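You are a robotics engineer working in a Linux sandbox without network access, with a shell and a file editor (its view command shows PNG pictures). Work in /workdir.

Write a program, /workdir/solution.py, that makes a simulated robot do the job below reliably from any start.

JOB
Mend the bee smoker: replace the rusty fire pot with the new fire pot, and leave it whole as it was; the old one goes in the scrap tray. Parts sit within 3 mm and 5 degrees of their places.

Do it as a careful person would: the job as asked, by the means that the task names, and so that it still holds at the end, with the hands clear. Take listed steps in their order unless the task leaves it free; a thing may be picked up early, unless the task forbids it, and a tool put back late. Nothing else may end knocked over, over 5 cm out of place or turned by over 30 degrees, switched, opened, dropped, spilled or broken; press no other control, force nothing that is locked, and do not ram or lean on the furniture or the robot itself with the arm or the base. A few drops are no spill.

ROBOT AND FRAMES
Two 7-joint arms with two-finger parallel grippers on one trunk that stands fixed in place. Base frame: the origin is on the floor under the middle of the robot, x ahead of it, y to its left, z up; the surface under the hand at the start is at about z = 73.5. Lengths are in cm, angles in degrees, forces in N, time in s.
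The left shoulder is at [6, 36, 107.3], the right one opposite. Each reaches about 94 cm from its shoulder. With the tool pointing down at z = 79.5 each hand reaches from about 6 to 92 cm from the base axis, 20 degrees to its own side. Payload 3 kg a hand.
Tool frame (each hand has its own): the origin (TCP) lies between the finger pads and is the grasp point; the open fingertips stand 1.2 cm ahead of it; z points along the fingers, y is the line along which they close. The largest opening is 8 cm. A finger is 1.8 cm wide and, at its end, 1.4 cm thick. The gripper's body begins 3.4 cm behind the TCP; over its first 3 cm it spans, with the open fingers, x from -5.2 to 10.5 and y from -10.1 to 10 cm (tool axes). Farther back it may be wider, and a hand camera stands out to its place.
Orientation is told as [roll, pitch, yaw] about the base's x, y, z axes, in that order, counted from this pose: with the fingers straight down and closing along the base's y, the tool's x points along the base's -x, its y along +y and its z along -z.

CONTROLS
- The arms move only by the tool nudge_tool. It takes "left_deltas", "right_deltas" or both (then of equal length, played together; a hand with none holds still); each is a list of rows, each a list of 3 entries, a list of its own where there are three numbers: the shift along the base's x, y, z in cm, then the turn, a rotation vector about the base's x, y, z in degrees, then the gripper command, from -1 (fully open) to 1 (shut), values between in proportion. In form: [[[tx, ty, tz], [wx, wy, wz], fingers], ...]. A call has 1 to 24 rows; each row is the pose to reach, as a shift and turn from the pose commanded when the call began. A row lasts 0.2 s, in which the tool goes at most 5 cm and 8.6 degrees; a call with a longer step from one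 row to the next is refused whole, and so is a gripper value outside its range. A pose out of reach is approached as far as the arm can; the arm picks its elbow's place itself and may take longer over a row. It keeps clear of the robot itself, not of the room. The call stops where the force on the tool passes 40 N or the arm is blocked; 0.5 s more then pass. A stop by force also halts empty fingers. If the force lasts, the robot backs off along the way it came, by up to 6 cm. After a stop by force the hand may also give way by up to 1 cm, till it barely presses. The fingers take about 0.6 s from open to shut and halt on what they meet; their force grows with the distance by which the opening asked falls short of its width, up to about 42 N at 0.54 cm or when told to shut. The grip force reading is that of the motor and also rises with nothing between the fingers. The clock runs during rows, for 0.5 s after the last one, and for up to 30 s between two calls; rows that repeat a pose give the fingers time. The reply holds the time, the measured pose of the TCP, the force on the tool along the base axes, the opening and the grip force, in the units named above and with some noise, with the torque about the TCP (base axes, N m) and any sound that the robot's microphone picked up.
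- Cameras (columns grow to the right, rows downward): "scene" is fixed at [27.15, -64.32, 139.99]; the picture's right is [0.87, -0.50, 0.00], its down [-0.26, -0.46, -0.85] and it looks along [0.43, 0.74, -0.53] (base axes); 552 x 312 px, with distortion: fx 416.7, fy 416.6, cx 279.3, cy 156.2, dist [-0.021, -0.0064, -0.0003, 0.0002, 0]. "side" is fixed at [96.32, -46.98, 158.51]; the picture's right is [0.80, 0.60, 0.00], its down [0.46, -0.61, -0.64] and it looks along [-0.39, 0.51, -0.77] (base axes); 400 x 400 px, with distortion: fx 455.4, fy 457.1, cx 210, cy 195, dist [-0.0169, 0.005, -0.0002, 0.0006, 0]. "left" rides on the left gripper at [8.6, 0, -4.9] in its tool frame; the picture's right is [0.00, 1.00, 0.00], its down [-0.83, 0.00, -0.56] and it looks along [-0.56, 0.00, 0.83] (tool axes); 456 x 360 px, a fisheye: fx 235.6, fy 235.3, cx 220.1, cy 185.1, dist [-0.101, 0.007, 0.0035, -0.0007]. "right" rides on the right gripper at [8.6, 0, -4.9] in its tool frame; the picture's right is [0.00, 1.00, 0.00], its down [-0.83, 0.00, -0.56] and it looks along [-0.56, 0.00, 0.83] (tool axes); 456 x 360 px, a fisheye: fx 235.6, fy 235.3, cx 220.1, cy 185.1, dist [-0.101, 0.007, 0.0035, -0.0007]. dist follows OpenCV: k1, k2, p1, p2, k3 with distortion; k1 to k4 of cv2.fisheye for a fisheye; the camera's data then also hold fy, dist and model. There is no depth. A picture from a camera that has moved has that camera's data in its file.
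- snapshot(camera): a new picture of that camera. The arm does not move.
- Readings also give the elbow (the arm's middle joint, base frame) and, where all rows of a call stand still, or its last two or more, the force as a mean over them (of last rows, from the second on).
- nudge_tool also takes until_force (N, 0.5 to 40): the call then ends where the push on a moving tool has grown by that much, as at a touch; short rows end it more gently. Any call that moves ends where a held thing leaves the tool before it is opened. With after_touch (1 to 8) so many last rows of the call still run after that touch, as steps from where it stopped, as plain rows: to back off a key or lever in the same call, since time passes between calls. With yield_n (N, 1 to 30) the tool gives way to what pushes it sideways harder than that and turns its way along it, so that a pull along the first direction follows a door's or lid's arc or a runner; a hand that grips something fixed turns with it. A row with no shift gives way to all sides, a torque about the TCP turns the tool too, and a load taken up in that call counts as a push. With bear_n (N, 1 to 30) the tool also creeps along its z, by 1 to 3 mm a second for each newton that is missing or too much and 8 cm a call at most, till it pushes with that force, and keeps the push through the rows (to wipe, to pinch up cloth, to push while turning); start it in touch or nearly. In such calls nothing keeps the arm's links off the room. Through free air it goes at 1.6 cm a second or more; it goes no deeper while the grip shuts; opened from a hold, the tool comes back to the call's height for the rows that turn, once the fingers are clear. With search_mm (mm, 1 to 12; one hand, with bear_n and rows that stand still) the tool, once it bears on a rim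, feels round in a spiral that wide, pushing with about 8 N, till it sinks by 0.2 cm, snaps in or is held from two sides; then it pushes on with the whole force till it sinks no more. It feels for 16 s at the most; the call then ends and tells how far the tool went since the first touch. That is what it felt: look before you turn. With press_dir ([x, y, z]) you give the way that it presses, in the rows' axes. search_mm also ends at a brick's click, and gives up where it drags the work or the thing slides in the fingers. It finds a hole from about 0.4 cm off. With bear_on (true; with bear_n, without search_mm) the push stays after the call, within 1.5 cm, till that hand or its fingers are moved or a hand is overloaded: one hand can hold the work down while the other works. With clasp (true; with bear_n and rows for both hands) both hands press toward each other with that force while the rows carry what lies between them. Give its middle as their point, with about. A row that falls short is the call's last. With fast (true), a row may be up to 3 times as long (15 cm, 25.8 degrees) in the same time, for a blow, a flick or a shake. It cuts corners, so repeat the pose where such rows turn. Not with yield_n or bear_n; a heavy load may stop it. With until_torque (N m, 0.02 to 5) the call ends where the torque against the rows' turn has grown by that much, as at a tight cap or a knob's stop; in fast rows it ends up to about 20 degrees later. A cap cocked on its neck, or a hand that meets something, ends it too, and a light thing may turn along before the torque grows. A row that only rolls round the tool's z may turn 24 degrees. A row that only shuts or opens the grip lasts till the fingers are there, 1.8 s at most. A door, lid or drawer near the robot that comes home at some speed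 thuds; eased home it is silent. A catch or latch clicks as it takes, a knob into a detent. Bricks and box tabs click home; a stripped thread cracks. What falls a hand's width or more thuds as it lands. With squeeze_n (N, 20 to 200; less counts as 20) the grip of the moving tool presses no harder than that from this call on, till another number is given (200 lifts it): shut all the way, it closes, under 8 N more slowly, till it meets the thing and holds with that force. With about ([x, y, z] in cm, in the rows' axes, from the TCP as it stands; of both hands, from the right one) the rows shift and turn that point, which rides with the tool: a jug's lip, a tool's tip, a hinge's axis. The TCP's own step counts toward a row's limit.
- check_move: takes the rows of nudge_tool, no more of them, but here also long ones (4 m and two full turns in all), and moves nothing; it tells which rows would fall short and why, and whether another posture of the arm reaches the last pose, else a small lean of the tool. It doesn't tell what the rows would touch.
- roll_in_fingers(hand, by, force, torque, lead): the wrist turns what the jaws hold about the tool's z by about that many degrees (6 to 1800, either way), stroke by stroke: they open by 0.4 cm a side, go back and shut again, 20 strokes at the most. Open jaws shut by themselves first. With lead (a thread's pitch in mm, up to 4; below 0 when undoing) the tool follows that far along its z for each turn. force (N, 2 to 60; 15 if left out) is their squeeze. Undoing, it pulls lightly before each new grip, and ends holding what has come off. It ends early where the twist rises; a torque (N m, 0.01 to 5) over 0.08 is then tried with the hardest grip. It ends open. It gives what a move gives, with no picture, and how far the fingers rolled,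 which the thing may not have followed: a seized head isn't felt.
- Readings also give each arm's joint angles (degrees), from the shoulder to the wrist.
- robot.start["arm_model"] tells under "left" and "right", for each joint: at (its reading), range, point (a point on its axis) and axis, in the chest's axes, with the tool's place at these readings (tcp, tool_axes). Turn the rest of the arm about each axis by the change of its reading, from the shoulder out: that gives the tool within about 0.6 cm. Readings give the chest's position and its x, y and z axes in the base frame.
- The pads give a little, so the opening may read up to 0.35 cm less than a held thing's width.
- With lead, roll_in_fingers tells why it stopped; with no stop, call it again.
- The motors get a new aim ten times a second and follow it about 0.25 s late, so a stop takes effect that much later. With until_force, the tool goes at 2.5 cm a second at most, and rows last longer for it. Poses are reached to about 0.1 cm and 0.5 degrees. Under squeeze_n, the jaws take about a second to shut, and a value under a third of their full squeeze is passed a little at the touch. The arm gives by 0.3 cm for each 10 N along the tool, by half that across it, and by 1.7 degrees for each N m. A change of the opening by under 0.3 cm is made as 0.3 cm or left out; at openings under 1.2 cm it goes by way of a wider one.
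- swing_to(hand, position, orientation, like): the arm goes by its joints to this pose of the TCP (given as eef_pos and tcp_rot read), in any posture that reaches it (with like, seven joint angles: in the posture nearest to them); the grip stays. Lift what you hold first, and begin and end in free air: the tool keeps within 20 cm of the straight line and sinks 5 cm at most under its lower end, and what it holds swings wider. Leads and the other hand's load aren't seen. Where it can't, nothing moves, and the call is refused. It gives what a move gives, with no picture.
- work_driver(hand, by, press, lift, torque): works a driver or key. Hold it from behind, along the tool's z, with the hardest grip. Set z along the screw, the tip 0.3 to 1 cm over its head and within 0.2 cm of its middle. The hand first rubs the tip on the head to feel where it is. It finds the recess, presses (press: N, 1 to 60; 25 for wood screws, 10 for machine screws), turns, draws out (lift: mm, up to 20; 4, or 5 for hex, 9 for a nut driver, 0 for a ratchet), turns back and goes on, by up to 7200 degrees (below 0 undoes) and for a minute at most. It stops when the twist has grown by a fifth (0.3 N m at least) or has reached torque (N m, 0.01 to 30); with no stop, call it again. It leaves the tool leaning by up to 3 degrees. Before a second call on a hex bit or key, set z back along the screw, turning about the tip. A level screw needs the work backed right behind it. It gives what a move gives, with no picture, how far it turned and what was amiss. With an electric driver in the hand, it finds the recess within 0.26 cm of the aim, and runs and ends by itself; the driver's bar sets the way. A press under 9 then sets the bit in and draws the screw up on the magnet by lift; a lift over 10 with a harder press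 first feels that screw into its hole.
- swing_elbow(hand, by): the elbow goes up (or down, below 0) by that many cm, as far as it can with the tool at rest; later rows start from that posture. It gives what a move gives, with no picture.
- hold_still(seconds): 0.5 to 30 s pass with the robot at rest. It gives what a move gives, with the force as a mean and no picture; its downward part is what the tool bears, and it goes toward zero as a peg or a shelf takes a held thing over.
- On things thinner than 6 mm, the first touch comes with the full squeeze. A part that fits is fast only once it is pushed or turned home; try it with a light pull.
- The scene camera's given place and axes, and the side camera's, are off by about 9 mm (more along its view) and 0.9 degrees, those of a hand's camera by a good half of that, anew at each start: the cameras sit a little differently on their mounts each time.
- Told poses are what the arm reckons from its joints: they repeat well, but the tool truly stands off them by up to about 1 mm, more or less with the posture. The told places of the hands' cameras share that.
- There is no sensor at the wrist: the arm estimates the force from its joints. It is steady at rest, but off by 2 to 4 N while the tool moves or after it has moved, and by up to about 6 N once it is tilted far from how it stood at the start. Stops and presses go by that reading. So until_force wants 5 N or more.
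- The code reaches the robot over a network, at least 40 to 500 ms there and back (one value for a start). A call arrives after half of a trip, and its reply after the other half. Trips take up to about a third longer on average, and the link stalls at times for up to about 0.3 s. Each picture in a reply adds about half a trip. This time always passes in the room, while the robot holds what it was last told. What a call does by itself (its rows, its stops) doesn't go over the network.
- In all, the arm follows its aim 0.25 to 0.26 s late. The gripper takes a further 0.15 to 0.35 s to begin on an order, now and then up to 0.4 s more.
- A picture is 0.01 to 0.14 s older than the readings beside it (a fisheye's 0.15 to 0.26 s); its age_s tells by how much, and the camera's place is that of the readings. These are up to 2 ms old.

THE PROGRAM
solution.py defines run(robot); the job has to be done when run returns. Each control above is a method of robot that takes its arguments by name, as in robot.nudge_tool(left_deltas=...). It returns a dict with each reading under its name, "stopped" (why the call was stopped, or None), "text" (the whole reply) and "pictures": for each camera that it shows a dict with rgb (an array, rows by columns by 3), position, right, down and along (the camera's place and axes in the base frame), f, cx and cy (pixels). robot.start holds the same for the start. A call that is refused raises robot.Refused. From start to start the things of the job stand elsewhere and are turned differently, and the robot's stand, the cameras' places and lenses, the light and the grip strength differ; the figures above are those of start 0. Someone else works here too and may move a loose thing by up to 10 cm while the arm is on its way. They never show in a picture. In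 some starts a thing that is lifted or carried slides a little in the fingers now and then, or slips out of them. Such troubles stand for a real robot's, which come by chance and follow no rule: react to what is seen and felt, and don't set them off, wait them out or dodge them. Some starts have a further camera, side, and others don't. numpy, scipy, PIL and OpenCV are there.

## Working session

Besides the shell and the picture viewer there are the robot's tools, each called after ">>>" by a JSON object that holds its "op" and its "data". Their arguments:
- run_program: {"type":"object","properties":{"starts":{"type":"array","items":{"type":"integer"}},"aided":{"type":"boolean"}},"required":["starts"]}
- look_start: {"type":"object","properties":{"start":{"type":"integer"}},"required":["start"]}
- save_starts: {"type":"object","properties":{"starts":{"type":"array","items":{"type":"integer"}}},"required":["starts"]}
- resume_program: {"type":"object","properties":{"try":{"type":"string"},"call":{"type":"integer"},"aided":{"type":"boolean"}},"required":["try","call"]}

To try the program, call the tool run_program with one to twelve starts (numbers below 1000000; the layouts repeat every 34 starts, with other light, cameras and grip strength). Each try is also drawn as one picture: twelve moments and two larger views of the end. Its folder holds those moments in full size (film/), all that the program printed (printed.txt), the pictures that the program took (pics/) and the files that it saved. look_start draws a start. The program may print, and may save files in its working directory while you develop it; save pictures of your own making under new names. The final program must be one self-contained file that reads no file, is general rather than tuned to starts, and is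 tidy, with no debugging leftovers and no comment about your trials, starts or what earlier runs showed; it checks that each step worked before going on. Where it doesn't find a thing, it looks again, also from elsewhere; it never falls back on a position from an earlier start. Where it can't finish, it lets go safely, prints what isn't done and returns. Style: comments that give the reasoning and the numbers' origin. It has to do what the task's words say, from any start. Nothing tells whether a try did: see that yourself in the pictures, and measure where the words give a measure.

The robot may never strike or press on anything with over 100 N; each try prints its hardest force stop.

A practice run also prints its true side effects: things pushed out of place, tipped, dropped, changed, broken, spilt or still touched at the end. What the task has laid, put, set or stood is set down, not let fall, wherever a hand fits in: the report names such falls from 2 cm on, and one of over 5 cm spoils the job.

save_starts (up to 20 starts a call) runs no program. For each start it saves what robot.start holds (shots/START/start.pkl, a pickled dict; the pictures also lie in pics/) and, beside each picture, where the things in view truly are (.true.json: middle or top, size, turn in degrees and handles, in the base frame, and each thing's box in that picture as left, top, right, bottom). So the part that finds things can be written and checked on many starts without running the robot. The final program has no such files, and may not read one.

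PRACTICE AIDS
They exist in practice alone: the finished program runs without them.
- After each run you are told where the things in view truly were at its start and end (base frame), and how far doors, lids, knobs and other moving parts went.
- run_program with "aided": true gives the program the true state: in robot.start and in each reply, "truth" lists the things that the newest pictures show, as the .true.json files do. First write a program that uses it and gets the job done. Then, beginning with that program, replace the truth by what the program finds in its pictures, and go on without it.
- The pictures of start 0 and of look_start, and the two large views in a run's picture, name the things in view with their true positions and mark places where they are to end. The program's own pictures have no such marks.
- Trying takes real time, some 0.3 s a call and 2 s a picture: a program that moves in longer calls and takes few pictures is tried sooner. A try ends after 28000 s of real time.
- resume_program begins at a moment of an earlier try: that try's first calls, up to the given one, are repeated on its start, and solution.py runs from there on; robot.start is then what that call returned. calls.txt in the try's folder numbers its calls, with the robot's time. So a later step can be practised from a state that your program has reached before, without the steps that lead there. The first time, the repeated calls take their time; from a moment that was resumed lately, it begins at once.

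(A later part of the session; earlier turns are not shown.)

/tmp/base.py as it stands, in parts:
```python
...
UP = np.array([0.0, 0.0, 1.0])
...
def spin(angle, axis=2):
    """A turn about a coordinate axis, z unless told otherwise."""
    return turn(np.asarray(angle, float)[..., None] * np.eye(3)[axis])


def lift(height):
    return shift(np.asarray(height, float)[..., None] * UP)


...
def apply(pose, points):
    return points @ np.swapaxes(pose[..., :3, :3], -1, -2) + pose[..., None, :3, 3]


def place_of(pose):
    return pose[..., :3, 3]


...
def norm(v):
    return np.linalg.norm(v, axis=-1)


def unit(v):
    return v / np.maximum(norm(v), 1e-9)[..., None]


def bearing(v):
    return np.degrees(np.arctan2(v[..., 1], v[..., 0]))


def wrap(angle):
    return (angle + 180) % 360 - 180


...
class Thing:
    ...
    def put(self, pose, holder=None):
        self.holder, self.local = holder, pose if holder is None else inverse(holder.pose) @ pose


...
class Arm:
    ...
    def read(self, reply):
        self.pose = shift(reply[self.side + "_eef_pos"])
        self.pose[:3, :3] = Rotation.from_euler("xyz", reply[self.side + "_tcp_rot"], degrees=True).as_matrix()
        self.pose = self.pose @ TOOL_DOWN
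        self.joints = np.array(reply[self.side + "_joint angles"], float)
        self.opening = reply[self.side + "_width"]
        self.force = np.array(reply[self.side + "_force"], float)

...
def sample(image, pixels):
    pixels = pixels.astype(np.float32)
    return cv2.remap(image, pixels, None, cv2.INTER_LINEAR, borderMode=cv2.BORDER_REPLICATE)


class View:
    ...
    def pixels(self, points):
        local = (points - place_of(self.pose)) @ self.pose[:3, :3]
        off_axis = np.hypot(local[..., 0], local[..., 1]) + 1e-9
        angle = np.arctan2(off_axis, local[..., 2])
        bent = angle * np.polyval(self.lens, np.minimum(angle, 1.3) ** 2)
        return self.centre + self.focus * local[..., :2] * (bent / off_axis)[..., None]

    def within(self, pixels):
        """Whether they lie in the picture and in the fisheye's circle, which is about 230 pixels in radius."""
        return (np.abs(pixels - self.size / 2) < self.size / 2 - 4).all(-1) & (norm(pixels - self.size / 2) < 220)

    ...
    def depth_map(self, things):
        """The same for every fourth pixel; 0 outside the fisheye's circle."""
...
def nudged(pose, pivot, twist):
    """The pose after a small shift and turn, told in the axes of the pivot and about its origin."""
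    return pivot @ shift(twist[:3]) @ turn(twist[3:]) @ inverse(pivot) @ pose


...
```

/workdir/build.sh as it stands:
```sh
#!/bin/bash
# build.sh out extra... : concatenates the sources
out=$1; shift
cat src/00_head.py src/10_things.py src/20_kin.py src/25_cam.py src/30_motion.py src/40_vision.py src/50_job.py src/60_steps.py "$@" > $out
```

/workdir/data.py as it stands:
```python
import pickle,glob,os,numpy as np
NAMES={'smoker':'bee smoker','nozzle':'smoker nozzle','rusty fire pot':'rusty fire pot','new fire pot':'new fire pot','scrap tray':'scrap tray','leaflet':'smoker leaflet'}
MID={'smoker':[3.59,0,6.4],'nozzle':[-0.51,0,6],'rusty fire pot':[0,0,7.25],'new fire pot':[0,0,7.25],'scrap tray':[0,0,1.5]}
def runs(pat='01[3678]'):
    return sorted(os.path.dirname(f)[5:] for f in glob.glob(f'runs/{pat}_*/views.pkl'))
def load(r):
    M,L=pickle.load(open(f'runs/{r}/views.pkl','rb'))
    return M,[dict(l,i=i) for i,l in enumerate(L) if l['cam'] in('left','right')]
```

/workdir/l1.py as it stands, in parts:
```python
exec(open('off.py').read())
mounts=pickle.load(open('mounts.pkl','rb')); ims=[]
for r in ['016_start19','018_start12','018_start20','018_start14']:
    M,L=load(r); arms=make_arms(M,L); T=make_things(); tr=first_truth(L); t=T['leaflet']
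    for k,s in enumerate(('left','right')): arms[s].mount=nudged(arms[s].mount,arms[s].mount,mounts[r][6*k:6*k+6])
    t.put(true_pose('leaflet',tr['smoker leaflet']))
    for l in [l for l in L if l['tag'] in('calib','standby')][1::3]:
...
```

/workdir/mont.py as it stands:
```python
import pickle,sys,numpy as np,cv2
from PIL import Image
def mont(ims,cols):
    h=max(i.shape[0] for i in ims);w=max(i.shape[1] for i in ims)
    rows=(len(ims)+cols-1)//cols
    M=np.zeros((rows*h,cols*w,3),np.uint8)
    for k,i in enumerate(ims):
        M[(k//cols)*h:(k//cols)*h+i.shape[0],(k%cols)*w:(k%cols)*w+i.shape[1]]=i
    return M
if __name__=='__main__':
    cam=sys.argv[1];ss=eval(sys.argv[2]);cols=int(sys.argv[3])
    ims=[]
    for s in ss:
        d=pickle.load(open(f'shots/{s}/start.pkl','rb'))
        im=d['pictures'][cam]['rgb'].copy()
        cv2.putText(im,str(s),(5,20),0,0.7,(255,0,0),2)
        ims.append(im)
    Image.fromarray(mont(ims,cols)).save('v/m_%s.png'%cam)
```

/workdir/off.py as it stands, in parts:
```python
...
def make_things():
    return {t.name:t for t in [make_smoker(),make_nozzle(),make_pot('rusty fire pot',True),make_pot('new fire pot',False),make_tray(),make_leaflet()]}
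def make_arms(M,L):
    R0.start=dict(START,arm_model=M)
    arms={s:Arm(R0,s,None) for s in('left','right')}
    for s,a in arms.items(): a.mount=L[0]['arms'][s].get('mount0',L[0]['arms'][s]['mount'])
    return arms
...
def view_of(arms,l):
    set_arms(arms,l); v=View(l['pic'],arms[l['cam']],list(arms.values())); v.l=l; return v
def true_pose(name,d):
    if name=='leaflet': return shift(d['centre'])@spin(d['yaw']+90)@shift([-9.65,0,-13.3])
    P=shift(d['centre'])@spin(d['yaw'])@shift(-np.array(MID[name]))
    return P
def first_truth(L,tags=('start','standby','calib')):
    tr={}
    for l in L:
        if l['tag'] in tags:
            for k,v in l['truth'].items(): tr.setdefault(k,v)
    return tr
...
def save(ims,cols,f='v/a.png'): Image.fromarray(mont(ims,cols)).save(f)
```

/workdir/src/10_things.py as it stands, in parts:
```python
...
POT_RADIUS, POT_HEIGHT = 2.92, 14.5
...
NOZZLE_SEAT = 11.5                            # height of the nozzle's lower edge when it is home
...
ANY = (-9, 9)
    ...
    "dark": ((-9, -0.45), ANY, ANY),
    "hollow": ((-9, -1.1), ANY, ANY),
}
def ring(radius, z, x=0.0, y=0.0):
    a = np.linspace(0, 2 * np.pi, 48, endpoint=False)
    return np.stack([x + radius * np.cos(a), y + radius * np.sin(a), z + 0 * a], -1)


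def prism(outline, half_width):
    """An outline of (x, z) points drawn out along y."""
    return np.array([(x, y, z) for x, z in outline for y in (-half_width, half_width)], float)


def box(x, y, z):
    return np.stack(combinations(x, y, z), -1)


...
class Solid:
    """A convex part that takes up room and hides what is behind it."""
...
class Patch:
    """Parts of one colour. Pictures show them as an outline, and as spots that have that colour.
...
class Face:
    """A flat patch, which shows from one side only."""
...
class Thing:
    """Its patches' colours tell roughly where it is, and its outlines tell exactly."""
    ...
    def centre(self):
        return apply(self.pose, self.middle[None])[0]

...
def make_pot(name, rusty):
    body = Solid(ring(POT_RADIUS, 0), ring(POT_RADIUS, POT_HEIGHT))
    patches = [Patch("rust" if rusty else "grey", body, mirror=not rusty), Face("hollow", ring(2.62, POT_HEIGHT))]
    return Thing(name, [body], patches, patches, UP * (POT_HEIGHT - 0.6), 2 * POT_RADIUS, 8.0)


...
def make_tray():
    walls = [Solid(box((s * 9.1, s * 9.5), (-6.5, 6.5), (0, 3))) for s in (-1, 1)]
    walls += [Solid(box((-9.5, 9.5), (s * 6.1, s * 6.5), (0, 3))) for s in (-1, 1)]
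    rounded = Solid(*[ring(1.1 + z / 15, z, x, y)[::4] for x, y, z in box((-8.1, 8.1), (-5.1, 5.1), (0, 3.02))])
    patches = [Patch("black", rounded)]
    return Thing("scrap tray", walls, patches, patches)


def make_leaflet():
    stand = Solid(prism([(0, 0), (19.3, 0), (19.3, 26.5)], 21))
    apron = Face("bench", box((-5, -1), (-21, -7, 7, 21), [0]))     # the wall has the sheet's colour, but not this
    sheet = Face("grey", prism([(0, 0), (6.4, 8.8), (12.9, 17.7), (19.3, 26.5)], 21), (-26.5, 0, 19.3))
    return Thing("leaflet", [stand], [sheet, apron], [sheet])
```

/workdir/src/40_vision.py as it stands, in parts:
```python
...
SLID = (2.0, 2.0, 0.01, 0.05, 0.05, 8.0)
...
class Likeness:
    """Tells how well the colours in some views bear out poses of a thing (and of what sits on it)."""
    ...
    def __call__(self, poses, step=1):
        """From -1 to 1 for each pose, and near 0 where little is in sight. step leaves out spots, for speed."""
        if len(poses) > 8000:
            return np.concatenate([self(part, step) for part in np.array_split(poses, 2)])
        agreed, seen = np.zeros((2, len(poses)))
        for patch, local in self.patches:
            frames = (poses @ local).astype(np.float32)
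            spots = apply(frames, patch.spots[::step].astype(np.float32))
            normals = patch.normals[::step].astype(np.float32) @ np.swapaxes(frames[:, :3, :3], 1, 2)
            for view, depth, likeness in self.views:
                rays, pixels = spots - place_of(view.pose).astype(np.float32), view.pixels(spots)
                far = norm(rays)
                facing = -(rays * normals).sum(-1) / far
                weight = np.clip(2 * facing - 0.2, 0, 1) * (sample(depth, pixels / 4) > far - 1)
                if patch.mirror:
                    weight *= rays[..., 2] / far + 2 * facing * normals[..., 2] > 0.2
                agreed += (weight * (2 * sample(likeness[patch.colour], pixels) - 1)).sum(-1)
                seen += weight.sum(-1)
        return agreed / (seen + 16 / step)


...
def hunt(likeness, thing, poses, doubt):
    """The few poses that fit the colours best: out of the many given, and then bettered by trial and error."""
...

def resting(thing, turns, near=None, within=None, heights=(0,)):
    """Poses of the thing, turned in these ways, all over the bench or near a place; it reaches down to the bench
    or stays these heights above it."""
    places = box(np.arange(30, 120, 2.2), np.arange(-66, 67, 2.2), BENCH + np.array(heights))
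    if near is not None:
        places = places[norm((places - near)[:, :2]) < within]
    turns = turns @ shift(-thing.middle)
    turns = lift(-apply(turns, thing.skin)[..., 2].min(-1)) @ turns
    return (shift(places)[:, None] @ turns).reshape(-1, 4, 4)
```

View /workdir/v/a.png

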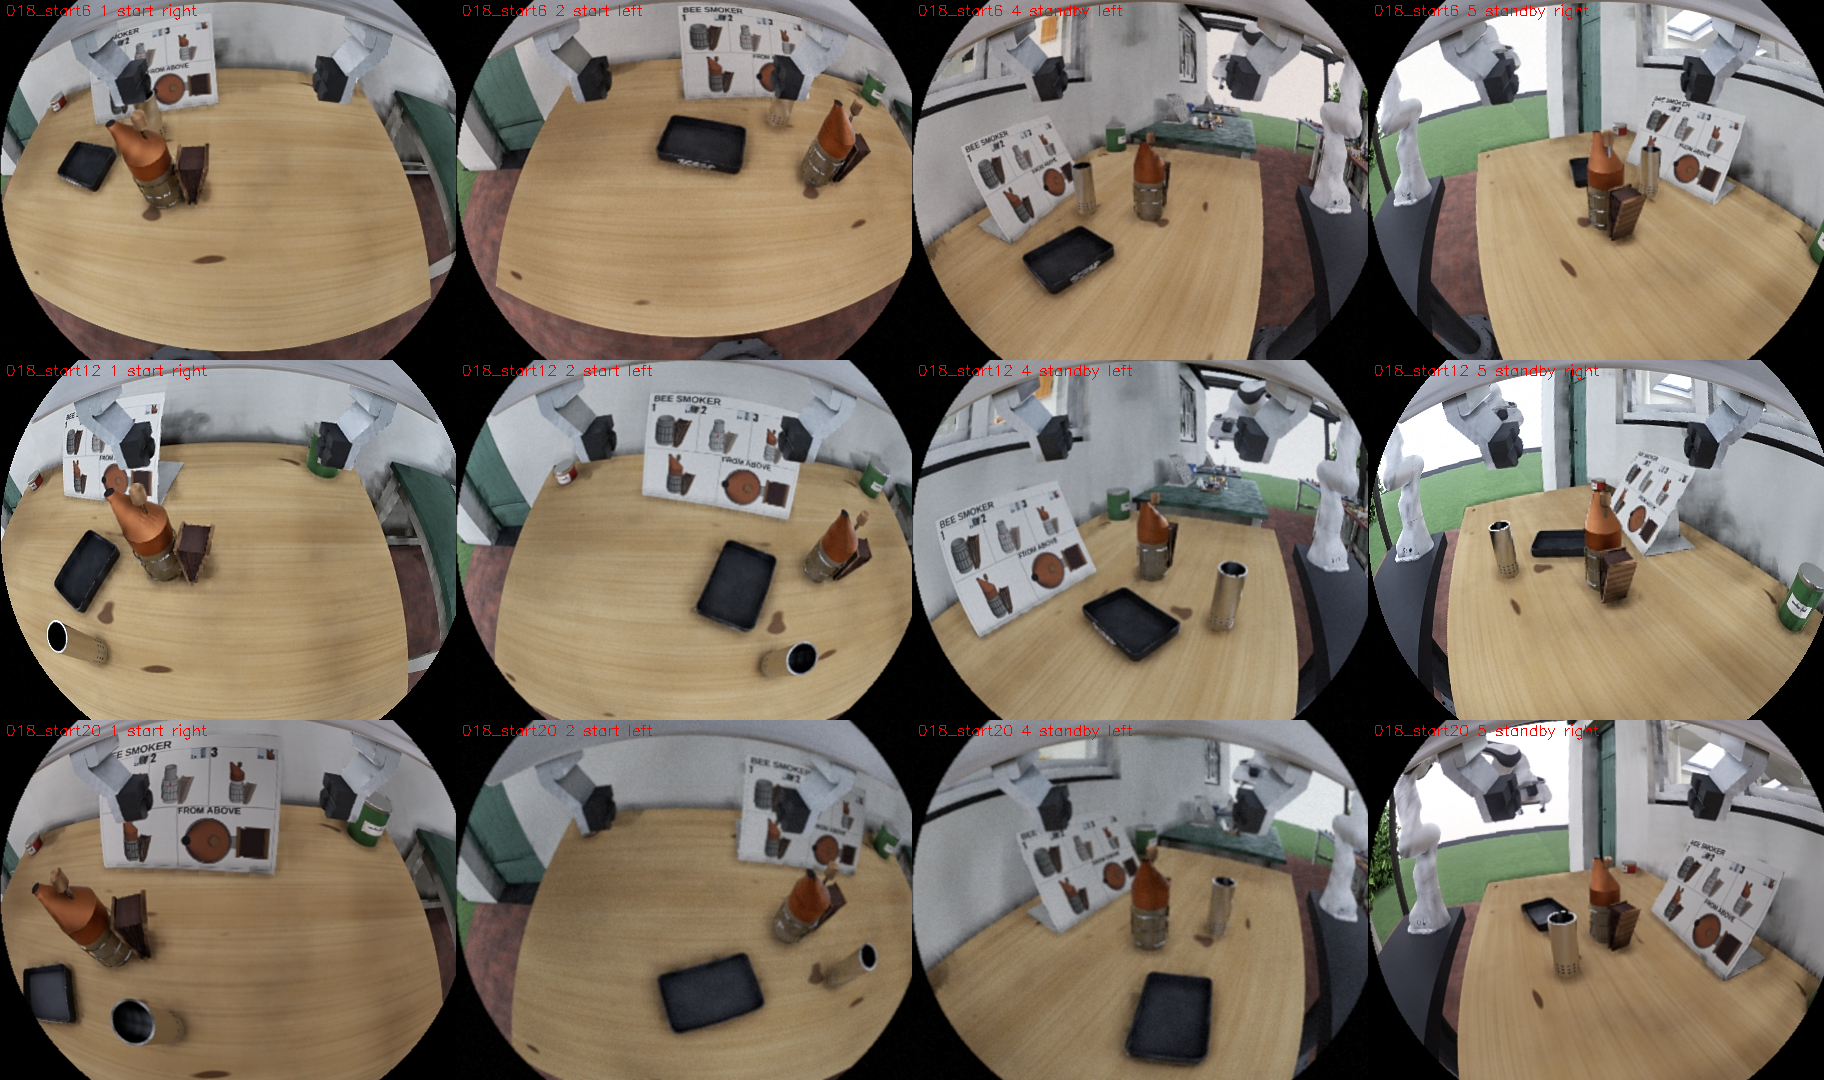

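```bash
cd /workdir && cat > l2.py <<'E'
exec(open('off.py').read())
# fit the leaflet's slope from several views: rectify with candidate top positions
mounts=pickle.load(open('mounts.pkl','rb')); ims=[]
for r in ['016_start19','018_start12','018_start20']:
    M,L=load(r); arms=make_arms(M,L); T=make_things(); tr=first_truth(L); t=T['leaflet']
    print(tr['smoker leaflet'])
    for k,s in enumerate(('left','right')): arms[s].mount=nudged(arms[s].mount,arms[s].mount,mounts[r][6*k:6*k+6])
    t.put(true_pose('leaflet',tr['smoker leaflet']))
    V=[view_of(arms,l) for l in L if l['tag'] in('calib','standby','start')]
    best=[]
    for ang in np.arange(50,66,1.):
      for x0 in (-0.6,-0.3,0,0.3,0.6):
        s,y=np.meshgrid(np.linspace(32,0,160),np.linspace(21,-21,210),indexing='ij')
        P=apply(t.pose,np.stack([x0+s*np.cos(np.radians(ang)),y,s*np.sin(np.radians(ang))],-1))
        S=[];W=[]
        for v in V:
            S.append(sample(v.shade,v.pixels(P))[...,0]); W.append(v.within(v.pixels(P))&(sample(v.depth_map([]) if not hasattr(v,'dm') else v.dm,v.pixels(P)/4)>150))
            if not hasattr(v,'dm'): v.dm=v.depth_map([])
        S=np.array(S);W=np.array(W); S=np.where(W,S,np.nan); m=np.nanmedian(S,0)
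        best.append((np.nanmean(np.minimum(np.abs(S-m),0.4)),ang,x0))
    best.sort(); print(best[:3]); _,ang,x0=best[0]
    s,y=np.meshgrid(np.linspace(36,-4,400),np.linspace(25,-25,500),indexing='ij')
    P=apply(t.pose,np.stack([x0+s*np.cos(np.radians(ang)),y,s*np.sin(np.radians(ang))],-1))
    S=np.array([np.where((v.within(v.pixels(P))&(sample(v.dm,v.pixels(P)/4)>150))[...,None],sample(v.l['pic']['rgb'],v.pixels(P)),np.nan) for v in V])
    im=np.nan_to_num(np.nanmedian(S,0)).astype(np.uint8)
    for a in range(0,500,50): cv2.line(im,(a,0),(a,399),(0,255,0),1) if a%100==50 else None
    for a in range(60,400,100): cv2.line(im,(0,a),(499,a),(0,255,0),1)
    ims.append(im)
save(ims,3)
E
export OMP_NUM_THREADS=1 OPENBLAS_NUM_THREADS=1; python3 l2.py 2>&1 | grep -v Warn
```

```text
{'name': 'smoker leaflet', 'centre': [104.5, -14.8, 86.8], 'size': [42.0, 19.3, 26.5], 'yaw': -109.0, 'tilt': 0, 'foot_top_z': [73.5, 100.0]}
[(np.float32(0.051764905), np.float64(60.0), 0), (np.float32(0.052322656), np.float64(60.0), -0.3), (np.float32(0.052358404), np.float64(61.0), 0.3)]
{'name': 'smoker leaflet', 'centre': [96.5, 14.6, 86.8], 'size': [42.0, 19.3, 26.5], 'yaw': -102.0, 'tilt': 0, 'foot_top_z': [73.5, 100.0]}
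[(np.float32(0.0503353), np.float64(60.0), -0.3), (np.float32(0.05125492), np.float64(61.0), 0), (np.float32(0.052555434), np.float64(59.0), -0.6)]
{'name': 'smoker leaflet', 'centre': [95.9, -1.2, 86.8], 'size': [42.0, 19.3, 26.5], 'yaw': -95.0, 'tilt': 0, 'foot_top_z': [73.5, 100.0]}
[(np.float32(0.05792253), np.float64(60.0), 0), (np.float32(0.05894497), np.float64(61.0), 0.3), (np.float32(0.059319686), np.float64(61.0), 0)]
```

View /workdir/v/a.png

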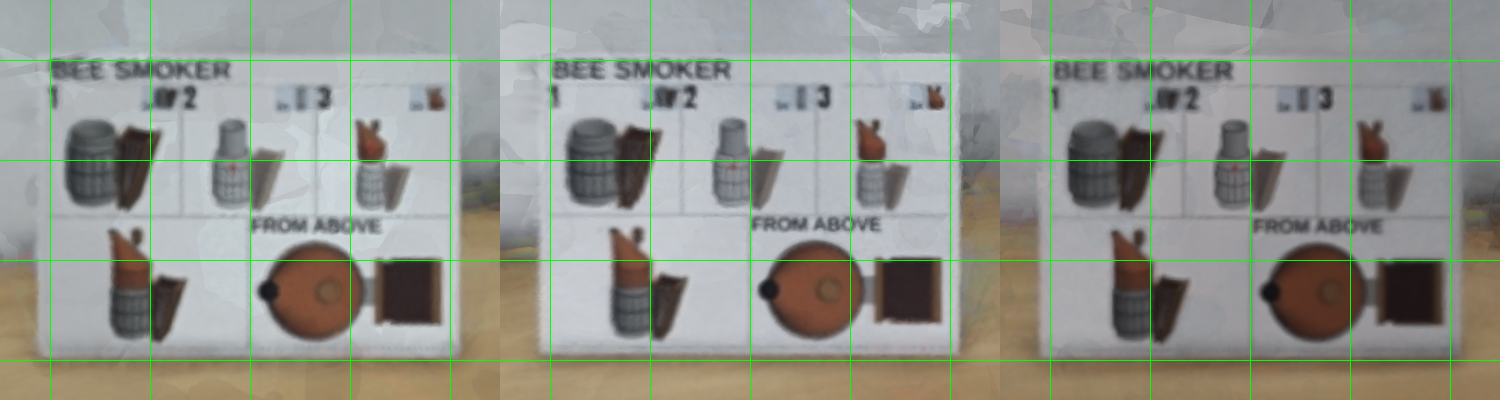

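```bash
cd /workdir && python3 - <<'E'
import re
s=open('src/10_things.py').read()
a=s.index('def make_leaflet')
s=s[:a]+'''def make_leaflet():
    """A sheet that leans at 60 degrees. The wall has its colour, so it is known by its drawing from above."""
    def drawn(colour, corners):
        return Face(colour, apply(spin(-60, axis=1), corners), spin(-60, axis=1)[:3, 2])
    stand = Solid(prism([(0, 0), (19.3, 0), (15.3, 26.5)], 21))
    patches = [drawn("copper", ring(4.7, 0, 6.9, -6.6)), drawn("dark", box((3.7, 9.9), (-19, -12.7), [0])),
               drawn("dark", box((16.5, 23), (10.5, 18), [0])), drawn("grey", box((0, 15, 30.6), (-21, 21), [0]))]
    return Thing("leaflet", [stand], patches, patches[:2] + patches[3:])
'''
open('src/10_things.py','w').write(s)
s=open('src/40_vision.py').read()
s=s.replace('''        agreed, seen = np.zeros((2, len(poses)))
        for patch, local in self.patches:
''','''        total = 0
        for patch, local in self.patches:
            agreed, seen = np.zeros((2, len(poses)))
''').replace('''        return agreed / (seen + 16 / step)
''','''            total = total + agreed / (seen + 12 / step)
        return total / len(self.patches)
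''').replace('''def resting(thing, turns, near=None, within=None, heights=(0,)):''','''def resting(thing, turns, near=None, within=None, heights=(0,), spacing=2.2):''').replace('''np.arange(30, 120, 2.2), np.arange(-66, 67, 2.2)''','''np.arange(30, 118, spacing), np.arange(-66, 67, spacing)''')
open('src/40_vision.py','w').write(s)
E
cat > h1.py <<'E'
exec(open('off.py').read())
# coarse hunts from the first views only
for r in runs(sys.argv[1]):
    M,L=load(r); arms=make_arms(M,L); T=make_things(); tr=first_truth(L)
    V=[view_of(arms,l) for l in L if l['tag'] in('start','standby')]
    T['smoker'].put(np.eye(4)); T['nozzle'].put(lift(NOZZLE_SEAT),T['smoker']); known=[T['nozzle']]
    out=r
    for n,yaws in(('smoker',range(0,360,30)),('leaflet',range(-40,41,10)),('scrap tray',range(0,180,20)),('new fire pot',[0])):
        t=T[n]; t0=time.time(); lk=Likeness(V,t,known+[t]); c=hunt(lk,t,resting(t,spin(list(yaws)),spacing=1.0 if 'pot' in n else 2.2),SLID); sc=lk(c)
        t.put(c[0]); known.append(t)
        out+=f' | {n[:6]} {sc[:2]}'
        if NAMES[n] in tr:
            P=true_pose(n,tr[NAMES[n]]); e=norm(place_of(c)-place_of(P)); out+=f' e={e[0]:.1f}'+('' if e[0]<2.5 else f' BAD {e} {t.centre[:2].round()}')
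            if n=='smoker': out+=f' {wrap(bearing(c[0,:3,0])-bearing(P[:3,0])):.0f}deg'
        else: out+=f' {t.centre[:2].round()}'
    print(out,round(time.time()-t0,1),flush=True)
E
export OMP_NUM_THREADS=1 OPENBLAS_NUM_THREADS=1; (python3 h1.py '01[367]' > /tmp/a.txt 2>&1 &) ; sleep 2; python3 h1.py 018 > /tmp/b.txt 2>&1; sleep 15; cat /tmp/a.txt /tmp/b.txt
```

```text
013_start0 | smoker [0.2  0.01] e=0.7 -5deg | leafle [0.19 0.06] e=1.2 | scrap  [0.77 0.2 ] e=1.6 | new fi [0.1  0.02] e=81.4 BAD [81.37 51.81 45.18 42.41] [73. 62.] 0.6
013_start9 | smoker [ 0.28 -0.02] e=0.3 -3deg | leafle [0.12 0.06] e=1.2 | scrap  [0.59 0.52] e=0.5 | new fi [0.08 0.02] e=0.3 0.6
016_start19 | smoker [0.25 0.11] e=1.4 -9deg | leafle [0.16 0.06] e=0.5 | scrap  [0.82 0.1 ] e=2.5 | new fi [0.04 0.  ] e=23.1 BAD [23.08 48.32 51.71 50.23] [ 70. -10.] 0.6
016_start2 | smoker [0.18 0.03] e=1.1 1deg | leafle [0.1  0.03] e=1.0 | scrap  [0.82 0.25] e=0.1 | new fi [0.01 0.  ] e=38.2 BAD [38.23 65.06 50.89 56.17] [ 95. -18.] 0.6
016_start21 | smoker [0.15 0.09] e=0.3 6deg | leafle [0.2  0.06] e=0.4 | scrap  [0.79 0.12] e=1.7 | new fi [0. 0.] e=51.6 BAD [51.61 40.54 36.78 36.57] [115.  15.] 0.6
016_start31 | smoker [0.15 0.15] e=49.0 BAD [48.97  0.69 46.07 50.99] [ 35. -37.] 75deg | leafle [0.29 0.1 ] [111.  -5.] | scrap  [0.74 0.1 ] e=1.5 | new fi [0.08 0.  ] e=66.9 BAD [66.88 31.84 49.01 41.4 ] [ 31. -41.] 0.5
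016_start32 | smoker [0.29 0.12] e=0.3 -8deg | leafle [0.37 0.08] e=0.2 | scrap  [0.78 0.19] e=0.9 | new fi [0.07 0.02] e=65.4 BAD [65.39 66.91 54.44 52.31] [55. 53.] 0.5
016_start33 | smoker [ 0.32 -0.  ] e=0.4 3deg | leafle [0.22 0.07] e=0.8 | scrap  [0.81 0.19] e=0.2 | new fi [0.05 0.05] e=84.6 BAD [84.58 80.67 59.98 63.  ] [73. 62.] 0.5
017_start1 | smoker [0.32 0.14] e=0.3 11deg | leafle [0.23 0.07] [115.  -5.] | scrap  [0.75 0.14] e=0.3 | new fi [0.03 0.02] e=84.5 BAD [84.52  1.1  55.5  63.08] [75. 49.] 0.6
017_start19 | smoker [0.25 0.1 ] e=1.3 -8deg | leafle [0.15 0.06] e=0.9 | scrap  [0.82 0.09] e=2.5 | new fi [0. 0.] e=56.0 BAD [55.96 52.18 42.98 48.01] [114.  -3.] 0.5
017_start21 | smoker [0.13 0.08] e=0.3 6deg | leafle [0.21 0.06] e=0.5 | scrap  [0.79 0.12] e=1.7 | new fi [0. 0.] e=52.3 BAD [52.31 30.79 31.82 43.22] [117.  15.] 0.6
017_start3 | smoker [0.17 0.02] e=0.4 -0deg | leafle [0.15 0.06] e=0.6 | scrap  [0.79 0.49] e=0.8 | new fi [0.11 0.05] e=96.1 BAD [96.08 20.73 59.92 47.11] [71. 58.] 0.5
017_start4 | smoker [0.3  0.07] e=0.6 -2deg | leafle [0.24 0.1 ] e=0.6 | scrap  [0.58 0.5 ] e=1.6 | new fi [0.05 0.  ] e=0.5 0.5
017_start5 | smoker [0.18 0.03] e=1.3 -7deg | leafle [0.22 0.08] e=0.2 | scrap  [0.85 0.16] e=1.6 | new fi [0.13 0.02] e=90.9 BAD [90.89 56.06 57.67 38.14] [77. 57.] 0.5
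018_start10 | smoker [0.29 0.12] e=0.5 -1deg | leafle [0.18 0.07] [109.   1.] | scrap  [0.84 0.11] e=0.6 | new fi [0.09 0.04] e=23.3 BAD [23.27 82.98 58.01 53.84] [71. -1.] 0.5
018_start11 | smoker [0.31 0.08] e=0.9 -8deg | leafle [0.18 0.11] e=0.6 | scrap  [0.75 0.19] e=1.4 | new fi [0.07 0.02] e=71.4 BAD [71.38 67.36 56.93 61.97] [68. 61.] 0.6
018_start12 | smoker [ 0.28 -0.01] e=0.8 -2deg | leafle [0.14 0.06] e=0.9 | scrap  [0.87 0.33] e=1.2 | new fi [0.09 0.06] e=26.6 BAD [26.64 64.82 65.35 76.29] [ 66. -11.] 0.6
018_start13 | smoker [0.2  0.06] e=1.3 -2deg | leafle [0.28 0.06] e=1.0 | scrap  [0.7  0.43] e=0.4 | new fi [0.05 0.  ] e=77.0 BAD [76.96 56.16 54.68 50.43] [64. 53.] 0.5
018_start14 | smoker [0.12 0.03] e=0.4 -1deg | leafle [0.08 0.06] e=0.8 | scrap  [0.77 0.23] e=0.5 | new fi [0.02 0.  ] e=57.6 BAD [57.58 50.99 43.38 46.85] [116.  15.] 0.5
018_start15 | smoker [0.24 0.1 ] e=4.9 BAD [ 4.87 52.15 50.72 46.81] [ 73. -10.] -36deg | leafle [0.23 0.08] [108.  -5.] | scrap  [0.78 0.13] e=0.5 | new fi [0.04 0.  ] e=81.7 BAD [81.71 21.47 55.81 49.35] [68. 54.] 0.5
018_start16 | smoker [0.24 0.  ] e=0.2 4deg | leafle [0.09 0.06] e=63.6 BAD [63.64 67.54 68.91 68.06] [ 41. -35.] | scrap  [0.7 0. ] e=0.2 | new fi [0.11 0.11] e=49.3 BAD [49.31 52.68 76.45 66.86] [ 35. -33.] 0.5
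018_start17 | smoker [0.25 0.02] e=0.2 1deg | leafle [0.19 0.05] e=0.3 | scrap  [0.68 0.5 ] e=0.6 | new fi [0.07 0.02] e=85.5 BAD [85.5  79.8  70.39 55.34] [67. 68.] 0.5
018_start18 | smoker [ 0.28 -0.01] e=0.4 -0deg | leafle [0.27 0.07] e=0.7 | scrap  [0.75 0.22] e=1.1 | new fi [0.09 0.08] e=20.6 BAD [20.62  0.35 88.26 72.31] [ 61. -15.] 0.6
018_start20 | smoker [ 0.23 -0.06] e=0.4 -3deg | leafle [0.24 0.11] e=1.1 | scrap  [0.66 0.18] e=0.7 | new fi [0.06 0.04] e=16.8 BAD [16.81 48.97 58.75 53.49] [66.  8.] 0.7
018_start6 | smoker [0.26 0.1 ] e=1.5 -10deg | leafle [0.19 0.14] [107.   3.] | scrap  [0.67 0.15] e=1.2 | new fi [0.06 0.  ] e=65.3 BAD [65.27 29.88 29.85 26.66] [63. 59.] 0.5
018_start8 | smoker [0.34 0.1 ] e=0.4 -3deg | leafle [0.27 0.06] e=0.2 | scrap  [0.81 0.16] e=0.7 | new fi [0.03 0.02] e=82.1 BAD [82.14 65.45 60.34 48.75] [68. 59.] 0.6
```

```bash
cd /workdir && cat > p1.py <<'E'
exec(open('off.py').read())
mounts=pickle.load(open('mounts.pkl','rb')); ims=[]
for r in runs(sys.argv[1])[:int(sys.argv[2])]:
    M,L=load(r); arms=make_arms(M,L); T=make_things(); tr=first_truth(L); t=T['new fire pot']
    if r not in mounts: continue
    for k,s in enumerate(('left','right')): arms[s].mount=nudged(arms[s].mount,arms[s].mount,mounts[r][6*k:6*k+6])
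    t.put(true_pose('new fire pot',tr['new fire pot']))
    for l in [l for l in L if l['tag'] in('start','calib','standby')]:
        v=view_of(arms,l); c=place_of(t.pose)+UP*14.5
        u,w=v.pixels(np.array([c]))[0]; h=6*235/norm(c-place_of(v.pose)); size=160
        im=cv2.warpAffine(l['pic']['rgb'],np.array([[size/2/h,0,size/2-u*size/2/h],[0,size/2/h,size/2-w*size/2/h]]),(size,size),flags=cv2.INTER_CUBIC)[::-1,::-1].copy()
        sh=sample(v.shade,v.pixels(apply(t.pose,t.patches[1].spots))[None])[0]
        cv2.putText(im,f"{np.median(sh[:,0]):.1f} {np.percentile(sh[:,0],80):.1f} el{np.degrees(np.arcsin(unit(place_of(v.pose)-c)[2])):.0f}",(3,12),0,0.45,(255,0,0),1)
        ims.append(im)
save(ims,10)
E
export OMP_NUM_THREADS=1 OPENBLAS_NUM_THREADS=1; python3 p1.py 018 8
```

```text
(no output)
```

View /workdir/v/a.png

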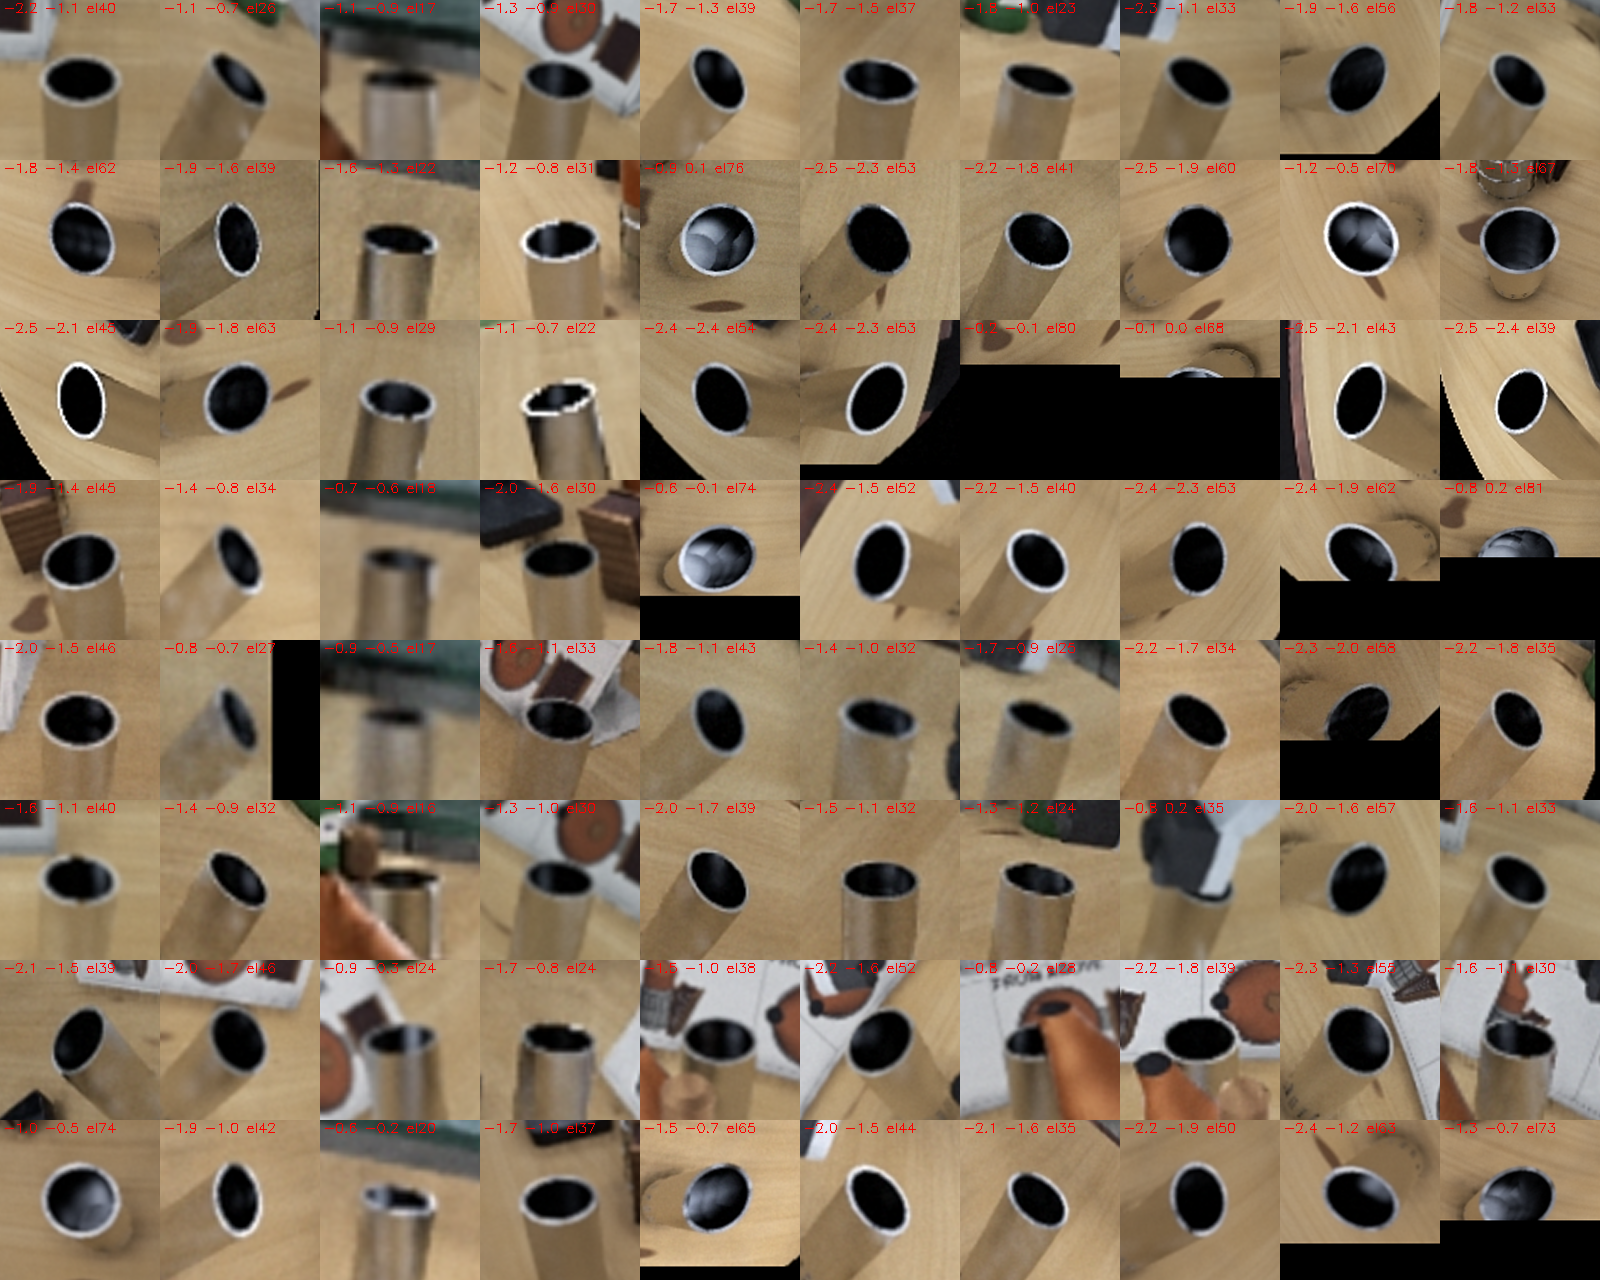

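```bash
cd /workdir && python3 - <<'E'
s=open('src/40_vision.py').read()
s=s.replace('''        total = 0
        for patch, local in self.patches:
            agreed, seen = np.zeros((2, len(poses)))
''','''        agreed, seen = np.zeros((2, len(poses)))
        for patch, local in self.patches:
''').replace('''            total = total + agreed / (seen + 12 / step)
        return total / len(self.patches)
''','''        return agreed / (seen + 16 / step)
''')
open('src/40_vision.py','w').write(s)
s=open('src/10_things.py').read()
s=s.replace('''    patches = [Patch("rust" if rusty else "grey", body, mirror=not rusty), Face("hollow", ring(2.62, POT_HEIGHT))]
''','''    wall = Patch("rust" if rusty else "grey", body, mirror=not rusty)
    wall.spots, wall.normals = [a[wall.normals[:, 2] < 0.3] for a in (wall.spots, wall.normals)]     # it has no lid
    patches = [wall, Face("hollow", ring(2.62, POT_HEIGHT))]
''').replace('"hollow": ((-9, -1.1), ANY, ANY)','"hollow": ((-9, -0.8), ANY, ANY)')
open('src/10_things.py','w').write(s)
E
export OMP_NUM_THREADS=1 OPENBLAS_NUM_THREADS=1; (python3 h1.py '01[367]' > /tmp/a.txt 2>&1 &) ; sleep 2; python3 h1.py 018 > /tmp/b.txt 2>&1; sleep 10; cat /tmp/a.txt /tmp/b.txt
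```

```text
013_start0 | smoker [0.47 0.26] e=0.8 -4deg | leafle [0.18 0.17] e=78.6 BAD [78.57  1.37 72.58 78.08] [ 38. -51.] | scrap  [0.75 0.  ] e=1.6 | new fi [0.49 0.41] e=7.8 BAD [ 7.81 75.76  0.79 51.68] [ 71. -17.] 0.4
013_start9 | smoker [0.5  0.06] e=0.3 -4deg | leafle [0.18 0.16] e=73.9 BAD [73.93 65.99 66.84 67.01] [116.  60.] | scrap  [0.57 0.5 ] e=0.5 | new fi [0.44 0.41] e=0.3 0.4
016_start19 | smoker [0.55 0.32] e=1.2 -8deg | leafle [0.21 0.2 ] e=70.1 BAD [70.05 85.85 81.56 87.09] [ 44. -45.] | scrap  [0.79 0.  ] e=2.5 | new fi [0.5  0.49] e=21.5 BAD [21.54 27.23 32.59  0.53] [ 66. -11.] 0.4
016_start2 | smoker [0.5  0.34] e=1.5 6deg | leafle [0.1  0.08] e=72.7 BAD [72.68 74.97 74.33 76.19] [26. 22.] | scrap  [0.79] e=0.1 | new fi [0.46 0.4 ] e=0.5 0.4
016_start21 | smoker [0.48 0.38] e=0.3 4deg | leafle [0.22 0.17] e=78.9 BAD [78.92  0.53 94.8  96.95] [24. 17.] | scrap  [0.77 0.  ] e=1.7 | new fi [0.39 0.33] e=21.1 BAD [21.15 83.54 47.13  0.37] [75. -6.] 0.4
016_start31 | smoker [0.45 0.14] e=0.6 6deg | leafle [0.29 0.28] [111.  -5.] | scrap  [0.73 0.58] e=0.5 | new fi [0.42 0.21] e=32.7 BAD [32.69 85.1  87.    1.19] [ 71. -11.] 0.4
016_start32 | smoker [0.62 0.26] e=0.5 -2deg | leafle [0.45 0.18] e=0.5 | scrap  [0.75 0.15] e=0.9 | new fi [0.61 0.44] e=0.2 0.4
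016_start33 | smoker [0.48 0.01] e=0.5 0deg | leafle [0.23 0.17] e=78.8 BAD [78.79 75.43 77.58  0.8 ] [23. 12.] | scrap  [0.78 0.  ] e=0.2 | new fi [0.4  0.38] e=45.3 BAD [45.32  0.34 45.84 78.23] [28. -6.] 0.4
017_start1 | smoker [0.49 0.15] e=0.4 8deg | leafle [0.23 0.23] [24. 22.] | scrap  [0.72 0.  ] e=0.3 | new fi [0.48 0.18] e=1.6 0.4
017_start19 | smoker [0.56 0.35] e=1.3 -8deg | leafle [0.21 0.12] e=69.7 BAD [69.73 81.56 87.09 84.04] [ 45. -45.] | scrap  [0.79 0.  ] e=2.5 | new fi [0.51 0.48] e=21.5 BAD [21.45 25.72 32.61 82.  ] [ 66. -11.] 0.4
017_start21 | smoker [0.45 0.35] e=0.3 5deg | leafle [0.24 0.2 ] e=78.4 BAD [78.44 79.42  0.69 94.8 ] [25. 19.] | scrap  [0.77 0.  ] e=1.6 | new fi [0.39 0.33] e=21.0 BAD [20.99 83.54 47.13  0.82] [75. -6.] 0.4
017_start3 | smoker [0.41 0.08] e=0.2 -2deg | leafle [0.23 0.16] e=78.5 BAD [78.46 77.36  0.63 77.74] [26. 19.] | scrap  [0.77 0.48] e=0.8 | new fi [0.39 0.32] e=89.6 BAD [89.56  0.53 33.06 20.3 ] [70. 51.] 0.4
017_start4 | smoker [0.48 0.02] e=0.6 -2deg | leafle [0.26 0.23] e=80.3 BAD [80.28  0.67 69.17 69.78] [116.  66.] | scrap  [0.57 0.48] e=1.6 | new fi [0.47 0.38] e=0.4 0.4
017_start5 | smoker [0.41 0.07] e=1.3 -4deg | leafle [0.25 0.21] e=81.6 BAD [81.62 77.78  0.2  83.39] [ 40. -52.] | scrap  [0.82 0.  ] e=1.6 | new fi [0.39 0.35] e=88.5 BAD [88.52 22.81 55.64 97.32] [76. 55.] 0.4
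018_start10 | smoker [0.54 0.35] e=0.3 -1deg | leafle [0.25 0.22] [24. 23.] | scrap  [0.81 0.  ] e=0.6 | new fi [0.41 0.33] e=21.5 BAD [21.55  0.59 41.25 52.15] [69. -3.] 0.4
018_start11 | smoker [0.53 0.1 ] e=0.6 -6deg | leafle [0.29 0.2 ] e=60.2 BAD [60.2  80.33 81.55 81.95] [114.  60.] | scrap  [0.68 0.05] e=1.4 | new fi [0.49 0.35] e=0.9 0.4
018_start12 | smoker [0.49 0.02] e=0.9 -4deg | leafle [0.18 0.14] e=85.9 BAD [85.9  98.25 86.33 85.99] [ 40. -44.] | scrap  [0.84 0.01] e=1.2 | new fi [0.56 0.49] e=0.5 0.4
018_start13 | smoker [0.48 0.16] e=1.1 0deg | leafle [0.3  0.22] e=0.8 | scrap  [0.68 0.42] e=0.4 | new fi [0.35 0.32] e=73.7 BAD [73.68  1.43 43.61 36.74] [64. 49.] 0.4
018_start14 | smoker [0.39 0.09] e=0.4 -2deg | leafle [0.16 0.15] e=72.4 BAD [72.42 72.93 72.08 71.16] [ 40. -36.] | scrap  [0.74 0.24] e=0.5 | new fi [0.47 0.39] e=0.4 0.4
018_start15 | smoker [0.44 0.12] e=0.6 -0deg | leafle [0.25 0.22] [23. 25.] | scrap  [0.75 0.  ] e=0.5 | new fi [0.33 0.3 ] e=78.0 BAD [78.02 21.53 41.68 46.45] [67. 50.] 0.4
018_start16 | smoker [0.43 0.2 ] e=0.2 4deg | leafle [0.25 0.2 ] e=64.0 BAD [63.98 64.42 68.91 67.45] [ 41. -35.] | scrap  [0.67 0.  ] e=0.4 | new fi [0.38 0.33] e=62.0 BAD [62.03 62.44 52.43 50.73] [75. 62.] 0.4
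018_start17 | smoker [ 0.43 -0.  ] e=0.2 2deg | leafle [0.17 0.14] e=68.7 BAD [68.66  0.24 71.55 77.38] [ 43. -38.] | scrap  [0.66 0.48] e=0.6 | new fi [0.47 0.41] e=46.8 BAD [46.81 19.17 79.14 26.24] [ 62. -62.] 0.4
018_start18 | smoker [0.49 0.15] e=0.3 -1deg | leafle [0.28 0.24] e=82.6 BAD [82.65  0.66 60.37 62.71] [120.  47.] | scrap  [0.73 0.  ] e=1.1 | new fi [0.61 0.49] e=0.3 0.4
018_start20 | smoker [0.47 0.21] e=0.5 -5deg | leafle [0.3 0.2] e=78.2 BAD [78.17  0.75 66.09 62.87] [116.  68.] | scrap  [0.64 0.38] e=0.7 | new fi [0.46 0.45] e=14.4 BAD [14.41  0.15 72.45 36.45] [65.  6.] 0.4
018_start6 | smoker [0.56 0.14] e=0.4 1deg | leafle [0.34 0.24] [118.  55.] | scrap  [0.69 0.  ] e=0.9 | new fi [0.54 0.34] e=22.8 BAD [22.81 67.17 61.89 57.79] [ 65. -11.] 0.4
018_start8 | smoker [0.61 0.28] e=0.5 -7deg | leafle [0.27 0.2 ] e=0.3 | scrap  [0.78 0.13] e=0.7 | new fi [0.45 0.34] e=0.7 0.4
```

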